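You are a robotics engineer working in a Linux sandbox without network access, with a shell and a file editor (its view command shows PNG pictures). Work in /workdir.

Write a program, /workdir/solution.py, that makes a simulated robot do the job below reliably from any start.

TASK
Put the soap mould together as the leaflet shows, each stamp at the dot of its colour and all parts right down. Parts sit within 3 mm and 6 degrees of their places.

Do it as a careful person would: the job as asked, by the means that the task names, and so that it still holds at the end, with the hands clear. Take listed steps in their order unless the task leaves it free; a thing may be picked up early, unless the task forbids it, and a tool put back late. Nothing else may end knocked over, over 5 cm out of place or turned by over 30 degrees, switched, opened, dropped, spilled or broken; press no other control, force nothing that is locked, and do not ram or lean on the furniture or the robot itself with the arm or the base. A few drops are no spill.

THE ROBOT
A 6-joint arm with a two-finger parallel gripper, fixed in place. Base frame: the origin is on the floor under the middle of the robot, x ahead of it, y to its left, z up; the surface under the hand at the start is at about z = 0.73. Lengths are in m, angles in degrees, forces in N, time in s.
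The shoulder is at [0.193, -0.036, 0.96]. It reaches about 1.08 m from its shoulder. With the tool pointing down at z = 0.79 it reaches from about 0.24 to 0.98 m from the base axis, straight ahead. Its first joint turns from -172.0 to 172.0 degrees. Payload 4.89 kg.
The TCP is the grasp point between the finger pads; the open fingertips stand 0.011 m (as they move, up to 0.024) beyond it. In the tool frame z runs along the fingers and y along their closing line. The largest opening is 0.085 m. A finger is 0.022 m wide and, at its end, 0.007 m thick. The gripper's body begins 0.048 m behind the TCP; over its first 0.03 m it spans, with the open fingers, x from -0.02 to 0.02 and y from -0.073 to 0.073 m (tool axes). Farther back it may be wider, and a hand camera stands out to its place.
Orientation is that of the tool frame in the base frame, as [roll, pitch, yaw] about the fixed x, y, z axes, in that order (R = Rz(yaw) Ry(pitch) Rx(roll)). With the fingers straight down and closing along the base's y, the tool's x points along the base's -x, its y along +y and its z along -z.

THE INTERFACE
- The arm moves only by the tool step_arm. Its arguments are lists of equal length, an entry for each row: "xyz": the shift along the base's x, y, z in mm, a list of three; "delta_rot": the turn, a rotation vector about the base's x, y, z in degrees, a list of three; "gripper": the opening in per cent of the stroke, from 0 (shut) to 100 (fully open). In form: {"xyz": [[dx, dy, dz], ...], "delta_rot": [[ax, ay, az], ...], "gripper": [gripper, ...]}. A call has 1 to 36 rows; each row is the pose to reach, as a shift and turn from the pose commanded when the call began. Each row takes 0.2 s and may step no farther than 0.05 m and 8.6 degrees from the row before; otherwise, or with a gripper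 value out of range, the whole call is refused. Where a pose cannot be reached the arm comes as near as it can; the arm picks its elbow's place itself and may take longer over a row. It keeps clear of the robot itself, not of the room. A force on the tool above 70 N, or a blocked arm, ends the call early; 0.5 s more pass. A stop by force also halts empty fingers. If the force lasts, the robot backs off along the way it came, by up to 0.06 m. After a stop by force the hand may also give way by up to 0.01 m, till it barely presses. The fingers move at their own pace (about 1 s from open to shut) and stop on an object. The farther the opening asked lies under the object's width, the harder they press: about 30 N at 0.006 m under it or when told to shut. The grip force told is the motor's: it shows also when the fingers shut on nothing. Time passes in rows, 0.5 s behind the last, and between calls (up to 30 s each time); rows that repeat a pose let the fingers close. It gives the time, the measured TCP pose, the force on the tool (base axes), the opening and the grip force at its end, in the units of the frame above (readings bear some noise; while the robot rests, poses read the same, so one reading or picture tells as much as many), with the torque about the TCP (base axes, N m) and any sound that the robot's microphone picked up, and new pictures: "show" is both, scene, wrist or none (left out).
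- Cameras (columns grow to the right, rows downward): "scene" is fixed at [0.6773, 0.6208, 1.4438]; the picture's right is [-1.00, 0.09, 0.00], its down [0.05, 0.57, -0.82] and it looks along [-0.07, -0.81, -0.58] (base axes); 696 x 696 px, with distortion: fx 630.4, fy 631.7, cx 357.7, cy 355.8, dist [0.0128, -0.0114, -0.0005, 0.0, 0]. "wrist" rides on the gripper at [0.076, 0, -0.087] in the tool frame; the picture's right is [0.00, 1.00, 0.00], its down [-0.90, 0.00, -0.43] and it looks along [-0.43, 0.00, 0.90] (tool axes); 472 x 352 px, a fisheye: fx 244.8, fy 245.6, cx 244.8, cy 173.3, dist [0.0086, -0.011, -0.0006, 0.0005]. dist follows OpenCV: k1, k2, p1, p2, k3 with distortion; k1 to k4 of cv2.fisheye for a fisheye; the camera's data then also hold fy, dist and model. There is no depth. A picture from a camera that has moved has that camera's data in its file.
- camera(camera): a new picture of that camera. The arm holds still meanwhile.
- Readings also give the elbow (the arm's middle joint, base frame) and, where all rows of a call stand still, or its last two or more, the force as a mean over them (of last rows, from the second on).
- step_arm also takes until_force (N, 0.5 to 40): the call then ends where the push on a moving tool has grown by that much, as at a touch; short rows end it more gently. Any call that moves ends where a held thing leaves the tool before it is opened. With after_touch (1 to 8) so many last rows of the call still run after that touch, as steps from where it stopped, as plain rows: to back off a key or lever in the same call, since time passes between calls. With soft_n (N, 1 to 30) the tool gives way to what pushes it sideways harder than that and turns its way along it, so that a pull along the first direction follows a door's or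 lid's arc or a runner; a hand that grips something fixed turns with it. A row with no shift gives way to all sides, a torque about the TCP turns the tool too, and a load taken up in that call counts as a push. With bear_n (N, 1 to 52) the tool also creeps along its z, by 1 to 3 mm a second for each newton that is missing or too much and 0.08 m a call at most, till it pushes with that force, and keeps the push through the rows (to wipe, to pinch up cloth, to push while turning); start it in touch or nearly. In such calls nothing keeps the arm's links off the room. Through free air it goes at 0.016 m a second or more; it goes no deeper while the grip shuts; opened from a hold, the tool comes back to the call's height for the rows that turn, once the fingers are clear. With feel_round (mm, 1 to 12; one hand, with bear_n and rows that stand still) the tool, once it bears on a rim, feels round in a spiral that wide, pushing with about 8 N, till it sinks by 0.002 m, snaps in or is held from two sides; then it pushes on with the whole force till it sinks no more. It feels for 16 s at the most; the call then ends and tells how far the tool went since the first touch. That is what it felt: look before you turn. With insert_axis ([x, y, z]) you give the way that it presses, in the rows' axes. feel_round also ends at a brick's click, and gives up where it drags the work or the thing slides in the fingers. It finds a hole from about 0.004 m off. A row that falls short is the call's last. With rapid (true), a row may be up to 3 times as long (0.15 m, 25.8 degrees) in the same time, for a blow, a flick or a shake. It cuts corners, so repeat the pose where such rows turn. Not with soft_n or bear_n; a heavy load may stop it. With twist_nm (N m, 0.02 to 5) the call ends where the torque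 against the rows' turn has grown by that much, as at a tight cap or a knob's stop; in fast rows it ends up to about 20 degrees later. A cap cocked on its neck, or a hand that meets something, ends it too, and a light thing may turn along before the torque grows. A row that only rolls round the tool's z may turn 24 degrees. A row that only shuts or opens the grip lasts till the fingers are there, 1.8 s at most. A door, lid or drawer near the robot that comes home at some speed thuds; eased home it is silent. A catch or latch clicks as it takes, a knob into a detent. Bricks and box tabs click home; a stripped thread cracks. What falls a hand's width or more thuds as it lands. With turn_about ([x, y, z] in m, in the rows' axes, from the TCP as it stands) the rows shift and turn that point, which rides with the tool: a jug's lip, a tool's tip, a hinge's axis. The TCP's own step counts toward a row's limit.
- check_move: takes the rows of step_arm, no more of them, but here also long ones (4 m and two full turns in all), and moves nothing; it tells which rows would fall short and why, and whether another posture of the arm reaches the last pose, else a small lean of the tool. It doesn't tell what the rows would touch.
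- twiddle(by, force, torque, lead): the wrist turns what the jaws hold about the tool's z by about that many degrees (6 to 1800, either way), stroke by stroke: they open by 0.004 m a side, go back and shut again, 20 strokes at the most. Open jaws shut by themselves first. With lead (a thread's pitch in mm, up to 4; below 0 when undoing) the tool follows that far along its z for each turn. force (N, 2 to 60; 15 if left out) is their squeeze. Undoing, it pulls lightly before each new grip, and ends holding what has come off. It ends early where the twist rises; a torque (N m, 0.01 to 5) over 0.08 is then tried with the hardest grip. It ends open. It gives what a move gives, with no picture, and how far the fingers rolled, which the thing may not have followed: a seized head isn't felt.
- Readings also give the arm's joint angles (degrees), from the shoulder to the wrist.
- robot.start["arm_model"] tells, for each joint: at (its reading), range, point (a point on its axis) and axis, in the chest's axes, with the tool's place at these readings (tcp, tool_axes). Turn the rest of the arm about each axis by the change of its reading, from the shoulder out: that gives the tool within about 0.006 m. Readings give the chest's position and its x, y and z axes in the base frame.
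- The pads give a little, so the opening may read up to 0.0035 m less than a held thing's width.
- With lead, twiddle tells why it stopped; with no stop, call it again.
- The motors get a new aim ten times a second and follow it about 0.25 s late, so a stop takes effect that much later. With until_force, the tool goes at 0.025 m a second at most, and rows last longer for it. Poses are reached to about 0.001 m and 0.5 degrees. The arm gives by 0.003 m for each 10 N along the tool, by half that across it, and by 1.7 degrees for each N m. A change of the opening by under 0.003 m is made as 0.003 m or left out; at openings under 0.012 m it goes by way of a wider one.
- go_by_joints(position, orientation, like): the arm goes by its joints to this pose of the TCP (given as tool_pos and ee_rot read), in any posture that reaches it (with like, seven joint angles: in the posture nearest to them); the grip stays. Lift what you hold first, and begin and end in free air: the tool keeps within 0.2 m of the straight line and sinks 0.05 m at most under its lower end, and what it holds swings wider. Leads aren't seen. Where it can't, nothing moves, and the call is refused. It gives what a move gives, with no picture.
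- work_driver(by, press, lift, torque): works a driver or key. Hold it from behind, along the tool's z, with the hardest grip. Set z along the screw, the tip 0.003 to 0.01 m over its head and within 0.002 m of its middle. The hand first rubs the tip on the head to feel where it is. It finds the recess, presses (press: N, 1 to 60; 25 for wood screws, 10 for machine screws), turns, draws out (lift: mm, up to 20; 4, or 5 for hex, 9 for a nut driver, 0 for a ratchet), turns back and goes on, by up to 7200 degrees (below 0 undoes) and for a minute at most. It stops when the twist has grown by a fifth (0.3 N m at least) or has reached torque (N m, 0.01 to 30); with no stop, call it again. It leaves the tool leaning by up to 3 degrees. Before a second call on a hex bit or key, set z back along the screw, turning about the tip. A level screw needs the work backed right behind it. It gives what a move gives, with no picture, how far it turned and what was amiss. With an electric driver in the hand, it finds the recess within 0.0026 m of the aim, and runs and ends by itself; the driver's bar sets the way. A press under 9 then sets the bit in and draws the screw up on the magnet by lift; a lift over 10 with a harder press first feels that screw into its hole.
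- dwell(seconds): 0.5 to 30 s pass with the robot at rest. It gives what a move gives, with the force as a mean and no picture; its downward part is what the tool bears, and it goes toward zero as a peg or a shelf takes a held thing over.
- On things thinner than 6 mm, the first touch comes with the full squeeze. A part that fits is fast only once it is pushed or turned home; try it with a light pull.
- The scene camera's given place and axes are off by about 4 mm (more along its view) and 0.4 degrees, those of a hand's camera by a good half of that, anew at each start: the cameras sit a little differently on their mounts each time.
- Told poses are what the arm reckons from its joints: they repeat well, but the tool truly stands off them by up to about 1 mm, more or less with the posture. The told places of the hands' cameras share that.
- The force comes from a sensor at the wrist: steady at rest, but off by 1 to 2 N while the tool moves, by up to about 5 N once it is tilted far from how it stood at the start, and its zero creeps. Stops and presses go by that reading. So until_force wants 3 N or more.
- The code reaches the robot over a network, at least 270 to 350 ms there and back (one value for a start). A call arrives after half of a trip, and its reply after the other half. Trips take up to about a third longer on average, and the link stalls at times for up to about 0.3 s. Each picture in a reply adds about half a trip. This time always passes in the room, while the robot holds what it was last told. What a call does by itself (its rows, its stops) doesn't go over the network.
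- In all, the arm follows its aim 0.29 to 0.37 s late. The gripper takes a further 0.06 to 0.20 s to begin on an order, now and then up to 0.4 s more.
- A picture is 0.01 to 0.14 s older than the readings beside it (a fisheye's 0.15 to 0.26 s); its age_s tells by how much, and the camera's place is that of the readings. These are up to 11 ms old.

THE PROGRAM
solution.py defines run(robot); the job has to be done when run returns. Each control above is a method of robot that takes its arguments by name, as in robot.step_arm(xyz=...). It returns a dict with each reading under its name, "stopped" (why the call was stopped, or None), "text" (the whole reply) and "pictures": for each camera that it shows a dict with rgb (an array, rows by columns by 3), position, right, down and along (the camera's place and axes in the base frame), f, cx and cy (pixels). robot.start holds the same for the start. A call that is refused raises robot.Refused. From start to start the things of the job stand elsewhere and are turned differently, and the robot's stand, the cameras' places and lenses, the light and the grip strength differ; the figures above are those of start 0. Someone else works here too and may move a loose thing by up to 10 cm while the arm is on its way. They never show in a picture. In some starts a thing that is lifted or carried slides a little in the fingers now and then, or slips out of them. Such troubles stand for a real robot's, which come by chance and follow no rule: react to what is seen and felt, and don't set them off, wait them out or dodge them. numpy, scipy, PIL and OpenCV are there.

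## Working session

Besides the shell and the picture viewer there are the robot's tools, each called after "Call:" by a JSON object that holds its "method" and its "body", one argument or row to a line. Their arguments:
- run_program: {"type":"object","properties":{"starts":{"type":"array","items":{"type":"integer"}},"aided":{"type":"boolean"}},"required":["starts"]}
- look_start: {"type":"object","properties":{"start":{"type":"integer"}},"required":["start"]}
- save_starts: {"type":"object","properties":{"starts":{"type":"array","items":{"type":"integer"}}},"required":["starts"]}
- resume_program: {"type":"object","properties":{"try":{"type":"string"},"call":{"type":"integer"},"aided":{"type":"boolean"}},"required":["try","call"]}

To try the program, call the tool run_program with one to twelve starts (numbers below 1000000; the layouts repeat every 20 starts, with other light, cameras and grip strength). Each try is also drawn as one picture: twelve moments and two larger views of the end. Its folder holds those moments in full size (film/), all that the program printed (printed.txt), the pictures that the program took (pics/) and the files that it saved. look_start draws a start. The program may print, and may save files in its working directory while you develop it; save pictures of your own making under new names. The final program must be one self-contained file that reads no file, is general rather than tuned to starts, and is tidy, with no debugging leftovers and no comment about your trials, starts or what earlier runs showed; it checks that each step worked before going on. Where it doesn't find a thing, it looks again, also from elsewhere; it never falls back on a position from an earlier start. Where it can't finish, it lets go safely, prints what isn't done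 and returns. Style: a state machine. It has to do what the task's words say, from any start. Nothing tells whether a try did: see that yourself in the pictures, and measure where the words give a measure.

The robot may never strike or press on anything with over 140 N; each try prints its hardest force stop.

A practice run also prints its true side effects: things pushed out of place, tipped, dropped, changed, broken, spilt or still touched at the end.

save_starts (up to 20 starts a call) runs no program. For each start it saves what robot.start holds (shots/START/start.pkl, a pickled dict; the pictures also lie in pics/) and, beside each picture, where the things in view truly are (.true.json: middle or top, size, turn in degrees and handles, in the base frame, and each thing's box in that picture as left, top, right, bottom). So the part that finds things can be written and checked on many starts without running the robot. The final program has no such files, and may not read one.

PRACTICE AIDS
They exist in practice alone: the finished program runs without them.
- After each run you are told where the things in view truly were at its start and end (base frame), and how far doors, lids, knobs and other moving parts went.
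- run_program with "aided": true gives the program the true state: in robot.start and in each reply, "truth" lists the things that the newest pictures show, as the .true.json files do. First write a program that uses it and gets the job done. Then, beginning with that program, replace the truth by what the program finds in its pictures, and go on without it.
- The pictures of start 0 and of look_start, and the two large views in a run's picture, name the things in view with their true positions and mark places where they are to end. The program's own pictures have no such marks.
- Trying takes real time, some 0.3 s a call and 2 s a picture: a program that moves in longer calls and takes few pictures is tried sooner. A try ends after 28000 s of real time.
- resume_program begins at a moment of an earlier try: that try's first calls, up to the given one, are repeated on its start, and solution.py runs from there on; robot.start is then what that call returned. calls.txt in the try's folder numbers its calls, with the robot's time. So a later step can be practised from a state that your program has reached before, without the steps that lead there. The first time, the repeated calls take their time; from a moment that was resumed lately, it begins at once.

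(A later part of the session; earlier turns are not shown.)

```bash
cd /workdir && cat src/h_job.py
```

```text
# ---------------------------------------------------------------- the job

GUARD = 5.0                 # N: a push that ends a careful move
SEATED = (1.8, 1.7, 4.0)    # mm aside, mm too high, degrees: what counts as sitting in its seat
UNSEATED = (3.0, 3.0, 6.0)  # and what, seen from farther off, calls for a closer look
HOPS = ((0, 0), (2.5, 0), (-2.5, 0), (0, 2.5), (0, -2.5), (5, 0), (-5, 0))      # where a pin's hole is felt for
MOST_SETBACKS, MOST_IN_A_ROW = 45, 14
BED_COLOURS = ("bed", "wood", *STAMP_COLOURS)
RIGHT_THERE = (1, 1, 1, 1.5, 1.5, 1.5)
IN_ITS_SEAT = (1, 1, 1, 0.3, 0.3, 1)
RIGHT_DOWN = (0.3, 0.3, 0.001, 0.001, 0.001, 0.5)
IN_A_RACK = (1, 1, 0.1, 0.3, 0.3, 1)
ABOUT_THERE = (3, 3, 3, 5, 5, 5)


class Setback(Exception):
    """A step did not work out. It may name the state to go on with."""

    def __init__(self, trouble, then=None):
        super().__init__(trouble)
        self.then = then


class Job:
    """The state machine. Each state is a method that does one step, checks it and returns the next state."""

    def __init__(self, robot):
        self.robot, self.arm, self.camera = robot, Arm(robot), Camera()
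        self.sample = View(robot.start["pictures"]["wrist"], self.arm.tool, 85, self.camera)
        self.eye = inverse(self.arm.tool) @ self.sample.pose
        self.random = np.random.default_rng(0)
        self.bed = self.table = self.frame = None
        self.boards, self.loose, self.seats = [], [], []
        self.part = self.move = None        # the part in work and its planned transfer
        self.views = []                     # the latest views of it
        self.held = self.trace = None       # the part in the hand, in the tool frame, and its edges as last seen
        self.setbacks = self.in_a_row = 0   # in all, and since a part last went home
        self.misses = 0                     # setbacks with the present grip
        self.stops = 0                      # stops on the table since a part last went home

    def run(self):
        state = self.find_bed
        while state:
            try:
                state = state()
            except (Setback, self.robot.Refused, ValueError) as trouble:    # the last: a fit that has no answer
                print(f"{state.__name__}: {trouble}")
                self.setbacks, self.in_a_row, self.misses = self.setbacks + 1, self.in_a_row + 1, self.misses + 1
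                hopeful = self.setbacks < MOST_SETBACKS and self.in_a_row < MOST_IN_A_ROW
                state = (getattr(trouble, "then", None) or self.recover) if hopeful else self.finish

    # ------------------------------------------------ what is known

    @property
    def mould(self):
        return [self.bed] + [seat.part for seat in self.seats if seat.part] if self.bed else []

    @property
    def others(self):
        """Everything on the table but the part in work."""
        return [thing for thing in self.mould + self.boards + self.loose if thing is not self.part]

    @property
    def hand(self):
        return Hand(self.arm.opening, self.held)

    @property
    def load(self):
        """The held part where it is now."""
        return self.held.at(self.arm.tool @ self.held.pose)

    @property
    def target(self):
        """Where the held part is to go."""
        return self.move.seat.nearest(self.load, self.bed) if self.move.seat else self.move.target

    def space(self, *more):
        return Space(self.arm.model, self.table, self.others + list(more))

    def open_seats(self, part=None):
        """The empty seats of the leaflet's current step that the part fits."""
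        empty = [seat for seat in self.seats if not seat.part]
        return [seat for seat in empty if seat.step == empty[0].step
                and (part is None or part.is_a(seat.shape, seat.colour))]

    def planner(self):
        return Planner(self.space(), self.bed, self.open_seats(self.part), 0.7 * self.in_a_row, self.random)

    def tool_for(self, height, aside=(0, 0, 0)):
        """The tool pose that holds the part so high over its target, and so far aside along the base axes."""
        return moved(self.target, UP * height + aside) @ inverse(self.held.pose)

    def still_to_go(self):
        """How high the held part's worst corner is over its target."""
        points = corners(self.part.shape.bounds)
        return np.max((apply(self.load.pose, points) - apply(self.target, points))[:, 2])

    def on_mould(self, thing):
        return np.all(abs(apply(inverse(self.bed.pose), thing.centre)[:2]) < BED.size[:2] / 2)

    def in_hole(self, part):
        """Whether the part is a pin with its head over a hole of the rack or of the mould."""
        holes = self.racked(PIN) + [self.bed.pose @ seat.place for seat in self.seats if seat.shape is PIN]
        offsets = apply(part.pose, PIN_HEAD) - apply_each(np.array(holes), PIN_HEAD[None])[:, 0]
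        return part.shape is PIN and np.any((np.linalg.norm(offsets[:, :2], axis=1) < 6) & (offsets[:, 2] > -4))

    def racked(self, shape):
        """The poses in which the racks hold such parts."""
        return [board.pose @ place for owner, place in RACK_PLACES
                for board in self.boards if board.shape is STAMP_BOARD and owner is shape]

    def in_the_way(self, seat):
        """The parts of later steps that are in, over or against the seat."""
        later, back = [other.shape for other in self.seats if other.step > seat.step], inverse(seat.poses(self.bed))
        return [thing for thing in self.mould + self.loose
                if thing.shape in later and box_gaps(back @ thing.pose, thing.shape.solids, seat.shape.solids)[0] < 3]

    def built_in(self, seat):
        """Whether later parts hold the seat's part in, so that it is not to be taken out again."""
        return any(thing in self.mould for thing in self.in_the_way(seat))

    def count_out(self, seat):
        self.loose.append(seat.part)
        seat.part = None

    def count_in(self):
        """Counts the part in work as done if the latest views show it in an open seat, and nowhere better."""
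        part, others = self.part, self.others
        seat = next((seat for seat in self.open_seats(part) if seat.misfit(part, self.bed)[0] < 12), None)
        if not seat:
            return False
        home = seat.nearest(part, self.bed)
        if part.shape in (STAMP, LONG_WALL) and not self.built_in(seat):
            seen = (face_checked if part.shape is STAMP else slots_checked)(part.at(home), self.views, others)
            if seat.misfit(seen, self.bed)[2] > 90:
                part.pose = seen.pose
                return False
        down = best_fit(part, [home], self.views, others, RIGHT_DOWN)
        rival = best_fit(part, [part.pose, *home @ near_misses(part.shape)], self.views, others, IN_ITS_SEAT)
        if DEBUG: print('   sits', round(down[0], 2), seat.misfit(part.at(down[1]), self.bed), 'rival', round(rival[0], 2), seat.misfit(part.at(rival[1]), self.bed), 'col', round(colour_share(part.at(down[1]), self.views, others)[0], 2))
        share, part.pose = rival if rival[0] > down[0] + 0.06 else down
        seat.askew = share < 0.44 or any(seat.misfit(part, self.bed) > np.add(SEATED, 0.15 * min(self.in_a_row, 5)))
        if plainness(part, self.views, others) < 0.5 or seat.askew and not self.built_in(seat):
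            return False
        part.pose = home
        self.loose.remove(part)
        seat.part, self.part, self.in_a_row, self.stops = part, None, 0, 0
        return True

    # ------------------------------------------------ moving

    def expect(self, arrived, trouble):
        """Raises a setback if the held part is gone or a move ended early."""
        self.check_grip()
        if not arrived:
            raise Setback(f"{trouble} ({self.arm.stopped or 'out of reach'})")

    def check_grip(self):
        if self.held and self.arm.opening < self.move.width - 2.2:
            self.held = None
            self.arm.set_jaws(self.move.width + 6)
            raise Setback(f"the {self.part.name} slipped out of the fingers")

    def rise(self, floor=OVERHEAD):
        """Lifts the hand till all of it and its load are above the floor."""
        tool = self.arm.tool
        lift = floor - self.hand.least(lowest, tool[None])[0]
        if lift > 1:
            self.arm.go(self.space().raised(tool, tool[2, 3] + lift, self.hand), step=25)
            self.expect(self.arm.tool[2, 3] > tool[2, 3] + lift - 10, "stopped while rising")

    def travel(self, goal):
        """Goes to the goal over everything, and feels its way down where it ends among things."""
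        lying = [self.part] if self.part and not self.held else []
        path = self.space(*lying).route(self.arm.tool, goal, self.hand)
        if path is None:
            self.rise(OVERHEAD + 30 * min(self.in_a_row, 5))
            raise Setback("no free way")
        high = np.flatnonzero(self.hand.least(lowest, path) > OVERHEAD - 14)
        split = high[-1] + 1 if len(high) else 0
        self.expect(self.arm.follow(path[:split]), "stopped on the way")
        self.expect(self.arm.run(path[split:], until_force=GUARD + 1), "touched something on the way down")

    def descend(self):
        """Lowers the held part slowly, straight down, till it touches."""
        self.arm.go(moved(self.arm.tool, -UP * max(self.still_to_go() + 4, 2)), step=1, until_force=GUARD)
        self.check_grip()

    def wiggle(self, radius, offset):
        """Presses the held part down lightly and moves it round in a spiral, till it drops off what it stands on."""
        tool = self.tool_for((self.load.centre - self.held.at(self.target).centre)[2], offset)
        frame, steps = shift(*self.load.centre), np.arange(1, 37)
        reach = np.interp(steps, (0, 4, 28, 33, 36), (0, 0.4, 1, 1, 0)) * radius
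        yaw = min(1.5, 70 * radius / self.part.shape.size[:2].max()) * np.sin(steps * np.pi / 3)
        press = np.minimum(steps, 2.2 if self.part.shape is PIN else 3)
        self.arm.run([frame @ shift(r * np.sin(a), r * np.cos(a), -z) @ turn("z", angle) @ inverse(frame) @ tool
                      for r, a, z, angle in zip(reach, steps * np.pi / 4, press, yaw)])
        self.check_grip()

    def open_hand(self):
        if self.arm.jaws < 85 and not self.held:
            self.rise()
            self.arm.set_jaws(85)

    def let_go(self, play):
        self.part.pose, self.held = self.load.pose, None
        self.arm.set_jaws(max(self.move.width, self.arm.opening) + play)
        clear = self.arm.tool @ shift(z=-APPROACH)
        self.arm.go(clear, step=12)
        self.expect(gap_between(self.arm.tool, clear)[0] < APPROACH / 3, "stopped while drawing back")

    # ------------------------------------------------ looking

    def look(self):
        picture = self.robot.camera(camera="wrist")["pictures"]["wrist"]
        view = View(picture, self.arm.tool, self.arm.opening, self.camera)
        self.arm.tool = view.told @ inverse(self.eye)
        return view

    def outlooks(self, space, points, aims, distance):
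        self.open_hand()
        outlooks = Outlooks(space, self.hand, self.sample, self.eye, points, aims, distance, self.random)
        if not len(outlooks.tools):
            raise Setback("no place to look from")
        return outlooks

    def look_from(self, tool):
        self.travel(tool)
        view = self.look()
        if self.held:
            view.leave_out(self.load)
        return view

    def look_at(self, thing, distance=185, spins=(None, None)):
        """Views of a thing from different sides."""
        skin = apply(thing.pose, thing.shape.skin)
        points = self.random.choice(skin[skin[:, 2] >= np.median(skin[:, 2])], 24)
        hiding = [other for other in self.others if other is not thing]
        outlooks = self.outlooks(Space(self.arm.model, self.table, hiding), points, [points.mean(0)], distance)
        return [self.look_from(outlooks.pick(self.arm.tool, spin)) for spin in spins]

    def look_round(self, count):
        """Views that together cover the table."""
        points = apply(self.frame, grid(box(1300, (-300, 260), 20), 45))
        if self.table:
            points = points[self.table.read(self.table.inside, points) > 0]
        outlooks = self.outlooks(self.space(), points, apply(self.frame, grid(box(1200, (-250, 150), 0), 100)), 330)
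        if not self.table:      # it is not known yet what stands behind the bed
            hands = apply_each(inverse(self.frame) @ outlooks.tools, corners(hand_boxes(85)))
            outlooks.worth[hands[..., 1].max(1) > 190] = 0
        tools = [outlooks.pick(self.arm.tool, 0) for _ in range(count)]
        tools.sort(key=lambda tool: apply(inverse(self.frame), tool[:3, 3])[0])
        if gap_between(tools[0], self.arm.tool)[0] > gap_between(tools[-1], self.arm.tool)[0]:
            tools.reverse()
        return [self.look_from(tool) for tool in tools]

    def follow_bed(self, views, others, slack=LEVEL):
        """Refines the place of the bed with all that sits on it; says whether the views bear it out."""
        if not views:
            return False
        group = [thing.at(thing.pose) for thing in self.mould]
        align(group, views, others, (8, *NEAR), slack)
        shares, counts = np.array([edge_share(thing, views, [*others, *(t for t in group if t is not thing)])
                                   for thing in group]).T
        if DEBUG: print('   bed', round(shares @ counts / max(counts.sum(), 1), 2), (to_twist(inverse(self.bed.pose) @ group[0].pose) * [1, 1, 1, 57, 57, 57])[[0, 1, 5]].round(1))
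        if shares @ counts < max(0.38 * counts.sum(), 40):
            return False
        for thing, refined in zip(self.mould, group):
            thing.pose = refined.pose
        return True

    def locate_bed(self, views):
        """Follows the bed, or looks for it anew if it has been moved, with all that sits on it."""
        if self.follow_bed(views_of(self.bed, views), []):
            return
        place = flat_places(BED, BED_COLOURS, views, Plan(self.bed.pose, 720, 600, 4))[0][1]
        place = min((place @ half for half in HALF_TURNS), key=lambda p: gap_between(p, self.bed.pose)[1])
        motion = place @ inverse(self.bed.pose)
        for thing in self.mould:
            thing.pose = motion @ thing.pose
        if not self.follow_bed(views_of(self.bed, views), []):
            for thing in self.mould:
                thing.pose = inverse(motion) @ thing.pose
            raise Setback("the bed is not seen clearly")

    def measure_part(self, reaches, slack):
        """Fits the part in work to the latest views of it; says how well they bear it out."""
        part, others = self.part, self.others
        align([part], self.views, others, reaches, slack)
        settled = righted(part, part.pose[:3, 2], self.views, others) if self.in_hole(part) else None
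        part.pose = (settled or levelled(part, self.views, others)).pose
        return credit(part, self.views, others)
< truncated lines 293-337 >
...earch.find(shape, colour, self.others)):
                if not earlier:
                    return
                thing = earlier.pop()       # not seen from afar: worth a look from near by
                found = None if is_known(thing, self.others) else thing
            self.loose += [found] if found else []

    # ------------------------------------------------ states

    def find_bed(self):
        self.bed = None
        for bearing in np.roll((-45, 0, -85, 45, 90), -self.in_a_row):
            around = turn("z", bearing)
            view = self.look_from(around @ shift(520, 0, 1080) @ turn("y", -22) @ DOWN)
            plan = Plan(around @ shift(700, 0, TABLE_Z), 900, 1200, 6)
            score, place = flat_places(BED, BED_COLOURS, [view], plan)[0]
            if DEBUG: print('   bed', round(score, 2))
            if score > 0.55:
                self.bed = Thing(BED, "bed", place)
                return self.calibrate
        raise Setback("the mould bed is not in sight")

    def calibrate(self):
        """Learns the camera's colour cast and its place on its mount from the bed, and reads the dots."""
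        bed = self.bed
        self.frame = max((bed.pose @ half for half in HALF_TURNS), key=lambda p: p[:2, 1] @ p[:2, 3])
        views = self.look_at(bed, 230, spins=(-100, 0, 100))
        beside = apply(self.frame, np.vstack([grid(box(280, y, 0), 6) for y in ((-170, -85), (85, 120))]))
        self.camera.balance(np.median(np.vstack([view.colours(beside) for view in views]), 0))
        self.camera.mount = np.eye(4)
        bed.pose = flat_places(BED, BED_COLOURS, views, Plan(self.frame, 600, 420, 3))[0][1]
        align([bed], views, (), (12, 8, 6, 5, 4, 3, 3, 2, 2, 1.5, 1.5), LEVEL, calibrate=True)
        bed.pose = max((bed.pose @ half for half in HALF_TURNS), key=lambda p: read_dots(bed.at(p), views))
        align([bed], views, (), (2, 1.5, 1.5), LEVEL, calibrate=True)
        likeness, dots = read_dots(bed, views)
        if DEBUG: print('   cal', np.array([credit(bed, [view], ()) for view in views]), round(likeness, 2), to_twist(self.camera.mount)[:3], self.camera.grey)
        if min(credit(bed, [view], ()) for view in views) < 0.4 or likeness < 0.8:
            raise Setback("the bed is not seen clearly")
        self.seats = leaflet(dots)
        return self.survey

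    def survey(self):
        """Finds the bed, the boards and all loose parts anew."""
        self.part = None
        views = self.look_round(10 if self.table else 12)
        if self.table:
            views += self.look_at(self.bed, 250)
        self.table = self.table or Table(self.frame, views)
        self.locate_bed(views)
        earlier, self.loose = self.loose, []
        self.boards = find_boards(views, self.table, self.mould)
        search = Search(views, self.table, self.random)
        for shape, colour, count in KIT:
            self.gather(search, shape, colour, count, earlier)
        if not any(map(self.on_mould, self.loose)):
            self.check_seats(views)
        if DEBUG: print('   found', len(self.boards), len(self.mould) - 1 + len(self.loose))
        return self.choose

    def choose(self):
        """Takes up the part of the leaflet's current step that is easiest, or else one that lies on the mould."""
        if not self.open_seats():
            return self.final_check
        wanted = [part for part in self.loose if self.open_seats(part)]
        if not wanted:
            raise Setback(f"no {self.open_seats()[0].name} is in sight")
        costs = []
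        for part in wanted:
            self.part = part
            move = self.planner().first_move(part)
            costs.append((move.cost if move else 99) - 100 * self.on_mould(part))
        if DEBUG: print('   costs', np.array(costs).round(1))
        self.part = wanted[np.argmin(costs)]
        return self.inspect

    def inspect(self):
        """Measures the part from near by and plans its transfer."""
        part, before = self.part, self.part.at(self.part.pose)
        self.views = self.look_at(part)
        if self.on_mould(part):
            self.follow_bed(self.views, [part], (5, 5, 0.001, 0.001, 0.001, 3))
            if self.count_in():
                return self.choose
        align([part], self.views, self.others, (8, 6, *NEAR), ABOUT_THERE)
        if not self.move or np.any(np.array(gap_between(part.pose, self.move.target)) > 12):
            if part.colour == "wood" and part.pose[2, 2] < 0.7:     # only its chamfer tells which way is up
                self.views += self.look_at(part, 135)
            part.pose = best_twin(levelled(part, self.views, self.others), self.views, self.others).pose
            if part.shape is LONG_WALL:
                part.pose = slots_checked(part, self.views, self.others).pose
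        worth = self.measure_part((1.5,), RIGHT_THERE)
        if worth < 0.5 and not self.on_mould(part) or worth < 0.3:
            if DEBUG: print('   POOR', round(worth, 2))
            self.views += self.look_at(part, 230)
            found = Search(self.views, self.table, self.random).find(part.shape, part.colour, self.others)
            if found and credit(found, self.views, self.others) > self.measure_part(NEAR, ABOUT_THERE):
                part.pose = found.pose
            worth = self.measure_part(NEAR, ABOUT_THERE)
        if part.shape is STAMP:
            part.pose = face_checked(part, self.views, self.others).pose
        if DEBUG: print('   inspect', round(worth, 2), part.centre.round(), part.pose[2, :3])
        if self.count_in():
            return self.choose
        if worth < 0.25:
            self.loose.remove(part)
            self.part = None
            raise Setback(f"the {part.name} is not where it was")
        if np.linalg.norm(part.heart - before.heart) > 20:
            raise Setback(f"the {part.name} has been moved")
        if any(map(self.in_the_way, self.open_seats(part))):
            raise Setback(f"the {part.name}'s seat is not free", then=self.make_way)
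        self.move = self.planner().first_move(part)
        if not self.move:
            raise Setback(f"no way to take the {part.name} as it lies", then=self.shove)
        if DEBUG: print('   plan', round(self.move.cost, 1), 'seat' if self.move.seat else 'TABLE', 'lean', np.degrees(np.arccos(-(np.array([part.pose, self.move.target]) @ self.move.grasp)[:, 2, 2].clip(-1, 1))).round(), self.move.slant or '')
        return self.pick

    def make_way(self):
        """Takes up the uppermost of the parts that keep the one in work from its seat, to put it aside."""
        seat = next(filter(self.in_the_way, self.open_seats(self.part)))
        while seat and self.in_the_way(seat):
            self.part = self.in_the_way(seat)[-1]
            seat = next((other for other in self.seats if other.part is self.part), None)
        if seat:
            self.count_out(seat)
        return self.inspect

    def shove(self):
        """Pushes a part that cannot be gripped out into the open, with the shut fingers."""
        push = self.planner().shove(self.part)
        if not push:
            raise Setback(f"no way to push the {self.part.name} free")
        self.rise()
        self.arm.set_jaws(0)
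        self.travel(push[0])
        self.arm.go(push[1], step=2, until_force=GUARD + 2)
        self.arm.go(push[0], step=10)
        self.rise()
        return self.survey

    def pick(self):
        part, move, arm = self.part, self.move, self.arm
        self.rise()
        arm.set_jaws(move.opening)
        self.travel(part.pose @ move.grasp @ shift(z=-APPROACH))
        self.follow_part()
        grasp = part.pose @ move.grasp
        lined_up = grasp @ shift(z=5 - APPROACH)
        arm.run([*straight(arm.tool, lined_up, 10), *straight(lined_up, grasp, 4)], until_force=GUARD)
        self.expect(gap_between(arm.tool, grasp)[0] < 2.5, "the fingers did not get there")
        self.follow_part()
        self.trace = traced(part, self.views[-1], self.others)
        missed = to_twist(inverse(arm.tool) @ part.pose @ move.grasp)
        arm.set_jaws(0)
        if DEBUG: print('   grip', move.width, round(arm.opening, 1), (missed * [1, 1, 1, 57, 57, 57]).round(1))
        if not -1.2 < arm.opening - move.width < 2.2 + 0.4 * abs(move.slant):
            arm.set_jaws(move.opening)
            raise Setback(f"the fingers did not close on the {part.name}")
        self.held, self.misses = part.at(from_twist(missed * (1, 0, 1, 0, 1, 0)) @ inverse(move.grasp)), 0
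        return self.lift

    def lift(self):
        slotted = self.part.shape in (PIN, DIVIDER) and self.part.pose[2, 2] > 0.9
        way = self.part.pose[:3, 2] * 35 if slotted else UP * 18
        self.expect(self.arm.go(moved(self.arm.tool, way), step=5, until_force=20), "the part does not come up")
        self.rise()
        if self.move.slant:         # the jaws may have turned the part square to them
            self.follow_hold(np.linspace(0, self.move.slant, int(abs(self.move.slant) / 4) + 1))
            self.move.grasp = inverse(self.held.pose)
        return self.carry

    def carry(self):
        """Checks how the part sits in the fingers and brings it over the place where it goes."""
        view = self.follow_hold()
        self.trace = traced(self.load, view, ())
        grasp, move = inverse(self.held.pose), self.move
        if self.misses or gap_between(grasp, move.grasp)[1] > 5:
            planner, grasps = self.planner(), [Grasps(grasp[None], np.zeros(1), move.width, move.opening)]
            move = (planner.plan(self.part, grasps, least_stops=int(self.misses >= 2))
                    or planner.anywhere(self.load, grasps))
            if not move:
                raise Setback(f"no place to put the {self.part.name} down")
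            self.move = move
        kind = KINDS[self.part.shape]
        if not move.seat:
            self.travel(moved(move.target, UP * (20 + 10 * self.misses)) @ grasp)
            return self.set_down
        self.travel(moved(move.target, UP * (kind.entry + 30)) @ grasp)
        return self.line_up

    def set_down(self):
        """Stands the part on the table, to be taken anew."""
        self.follow_hold()
        if self.arm.go(self.tool_for(6), step=4, until_force=GUARD):
            self.descend()
        if DEBUG: print('   down', round(self.still_to_go(), 1))
        self.expect(self.still_to_go() < 7 + 10 * self.misses, "the place is not free")
        self.let_go(16)
        self.stops += 1
        following = self.inspect if self.open_seats(self.part) and not self.misses else self.survey
        if self.stops > 4:
            raise Setback(f"the {self.part.name} is still not ready for its seat", then=following)
        return following

    def line_up(self):
        """Lines the part up with its seat by sight."""
        kind = KINDS[self.part.shape]
        for height in (kind.entry + 9, kind.entry + 3.5):
            if not self.follow_both():
                raise Setback("the bed is not where it was", then=self.refind_bed)
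            berth = self.target[:3, :3] @ kind.berth
            self.expect(self.arm.run(straight(self.arm.tool, self.tool_for(height + 2, berth), 5)
                                     + [self.tool_for(height, berth)], until_force=GUARD), "the way down is not free")
        return self.insert

    def insert(self):
        """Lowers the part into its seat. It works it off a ledge, and feels round for a hole that it misses."""
        entry, pin = KINDS[self.part.shape].entry, self.part.shape is PIN
        home = 1.2 if entry < 10 else 5
        across = unit(np.cross(self.arm.tool[:3, 1], UP))
        for along, aside in HOPS if pin else HOPS[:1]:
            offset = along * across + aside * np.cross(UP, across)
            self.arm.run([self.tool_for(entry + 3, offset)] * 2)
            for radius in (2, 2.8, 3.5, 0):
                self.descend()
                if entry < 10 or self.still_to_go() > home:
                    self.follow_both()
                if DEBUG: print('   in', round(self.still_to_go(), 1), (to_twist(inverse(self.target) @ self.load.pose) * [1, 1, 1, 57, 57, 57])[[0, 1, 5]].round(1))
                if self.still_to_go() < (home if radius else max(3.2, entry - 12)):
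                    self.let_go(6)
                    return self.verify
                if not radius or pin and self.still_to_go() > entry - 1 and radius > 2:
                    break
                self.wiggle(radius, offset)
            self.expect(self.arm.go(moved(self.arm.tool, UP * (entry + 3 - min(self.still_to_go(), entry))), step=4),
                        "stopped while rising")
        self.misses += 1        # so that it is put down and gripped anew
        raise Setback(f"the {self.part.name} does not go into its seat")

    def verify(self):
        """Makes sure from several sides that the part is right down in its seat, and that the others are there."""
        part = self.part
        self.views = [self.look(), *self.look_at(part)]
        self.follow_bed(self.views, [part], (2, 2, 0.001, 0.001, 0.001, 1))
        if not self.count_in():
            raise Setback(f"the {part.name} may not sit right", then=self.inspect)
        self.check_seats(self.views, measure=False)
        return self.choose

    def final_check(self):
        self.part = None
        views = self.look_at(self.bed, 250, spins=(None,) * 4)
        self.locate_bed(views)
        self.check_seats(views)
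        if self.open_seats():
            raise Setback("the mould may not be complete", then=self.choose)
        return self.finish

    def refind_bed(self):
        """Looks for the bed, with the part in the hand."""
        self.rise()
        self.locate_bed(self.look_at(self.bed, 280))
        self.misses = min(self.misses, 1) if self.in_a_row < 4 else self.misses
        return self.carry

    def recover(self):
        """Gets the hand clear after a setback and takes up the work again."""
        if self.held and self.misses > 3:
            self.abandon()
        self.rise()
        if self.held:
            return self.carry
        return self.survey if self.seats else self.find_bed

    def abandon(self):
        """Lowers the held part onto whatever is under it and lets go."""
        drop = lowest(self.load.pose[None], self.part.shape.solids)[0] - TABLE_Z
        self.arm.go(moved(self.arm.tool, -UP * (drop + 2)), step=3, until_force=GUARD)
        self.let_go(10)

    def finish(self):
        """Lets go of anything still held, gets the hand clear and reports."""
        with contextlib.suppress(Setback, self.robot.Refused):
            if self.held:
                self.abandon()
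            self.rise(OVERHEAD + 80)
        faults = [seat.name for seat in self.seats if not seat.part or seat.askew] if self.seats else ["all of it"]
        print("Not done: " + ", ".join(faults) if faults else "The mould is put together.")
        return None


def run(robot):
    Job(robot).run()
```

```bash
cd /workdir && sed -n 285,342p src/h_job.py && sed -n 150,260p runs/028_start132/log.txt
```

```text
    def measure_part(self, reaches, slack):
        """Fits the part in work to the latest views of it; says how well they bear it out."""
        part, others = self.part, self.others
        align([part], self.views, others, reaches, slack)
        settled = righted(part, part.pose[:3, 2], self.views, others) if self.in_hole(part) else None
        part.pose = (settled or levelled(part, self.views, others)).pose
        return credit(part, self.views, others)

    def follow_part(self):
        """Makes sure with a new view that the part in work lies where it did, and refines its pose."""
        self.views.append(self.look())
        if DEBUG: print('   near', np.array([edge_share(self.part, self.views[-1:], self.others)[0], colour_share(self.part, self.views[-1:], self.others)[0]]))
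        if confirmed(self.part, self.views[-1:], self.others, RIGHT_THERE, least=0.12) is None:
            raise Setback(f"the {self.part.name} is not where it was")
        self.measure_part((3, 2, 1.5), RIGHT_THERE)

    def follow_hold(self, slants=(0,)):
        """Takes a view; the held part counts as unmoved unless that clearly shows it slid or swung in the fingers."""
        view, seen = self.look(), Thing(self.trace, self.held.colour, self.load.pose)
        if edge_share(seen, [view], self.mould)[0] < 0.8:
            motion = motion_in_hand(seen, self.arm.tool @ between_pads(self.move.width), slants, view, self.mould)
            self.held.pose = inverse(self.arm.tool) @ motion @ seen.pose
        return view

    def follow_both(self):
        """Takes a view of the held part over the bed and refines the place of either; says if the bed is there."""
        return self.follow_bed([self.follow_hold()], [self.load], (5, 5, 0.001, 0.001, 0.001, 3))

    def check_seats(self, views, measure=True):
        """Counts those parts as loose again that the views do not show, or that are measured out of place."""
        for seat in self.seats:
            if not seat.part or seat.doubts >= 2:
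                continue
            others, near = [thing for thing in self.mould if thing is not seat.part], views_of(seat.part, views)
            gone = colour_share(seat.part, near, others)[1] > 40 and plainness(seat.part, near, others) < 1
            seen = measure and confirmed(seat.part, near, others, IN_ITS_SEAT, least=0.35)
            if DEBUG and (gone or seen and np.any(seat.misfit(seen, self.bed) > (1.5, 1.5, 2))): print('   seat', seat.name, seen and seat.misfit(seen, self.bed), round(plainness(seat.part, near, others), 2))
            if gone or seen and np.any(seat.misfit(seen, self.bed) > UNSEATED):
                print(f"the {seat.name} may not sit right")
                self.count_out(seat)
                seat.doubts += 1

    def gather(self, search, shape, colour, count, earlier):
        """Adds the things of one sort to the loose ones: those that lie as expected, then those found anew."""
        racked = [(Thing(shape, colour, place), IN_A_RACK) for place in self.racked(shape)]
        earlier = [thing for thing in earlier if thing.is_a(shape, colour)]
        expected = racked + [(thing, ABOUT_THERE) for thing in earlier]
        while sum(thing.is_a(shape, colour) for thing in self.mould + self.loose) < count:
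            if expected:
                thing, slack = expected.pop(0)
                found = confirmed(thing, search.views, self.others, slack)
            elif not (found := search.find(shape, colour, self.others)):
                if not earlier:
                    return
                thing = earlier.pop()       # not seen from afar: worth a look from near by
                found = None if is_known(thing, self.others) else thing
            self.loose += [found] if found else []
 > inspect pin
   inspect 0.62 [ 576. -689.  778.] [-0.02 -0.03  1.  ]
   plan 2.2 seat lean [2. 0.] 
 > pick pin
   near [0.51 0.97]
   near [0.49 0.98]
   grip 16.8 16.7 [-0.5  0.1 -0.3 -0.7  0.3 -0. ]
 > lift pin
 > carry pin
 > line_up pin
   bed 0.81 [0.3 0.2 0.1]
   bed 0.8 [-0.2 -0.1  0. ]
 > insert pin
   in -0.9 [-0.3 -0.  -0. ]
 > verify pin
   bed 0.73 [-0.6  0.3  0. ]
   sits 0.62 [ 0.19 -0.    0.  ] rival 0.69 [ 0.21 -0.72  0.31] col 0.99
 > choose 
   costs [15.5]
 > inspect pin
   POOR 0.03
    pin red 55 0.85 credit 0.5 fresh 0.83 [ 506.17 -377.08  736.59] [-0.03  1.    0.07] 4
    pin red 55 0.87 credit 0.52 fresh 0.83 [ 505.17 -377.34  735.11] [-0.03  0.99  0.12] 4
   inspect 0.52 [ 505. -377.  735.] [-0.    0.99  0.1 ]
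   plan 15.1 seat lean [39. 45.] 
 > pick pin
   near [0.33 1.  ]
   near [0.66 0.98]
   grip 16.8 16.7 [-0.3 -0.1 -0.5 -0.3 -0.  -0.4]
 > lift pin
 > carry pin
 > line_up pin
   bed 0.75 [-0.1 -0.1  0. ]
   bed 0.75 [ 0.3  0.  -0. ]
 > insert pin
   in -0.1 [-0.2  0.2  0.1]
 > verify pin
   bed 0.74 [ 0.1 -0.4 -0.1]
   sits 0.58 [ 0.17 -0.    0.  ] rival 0.64 [ 0.46 -0.57  0.22] col 0.99
```

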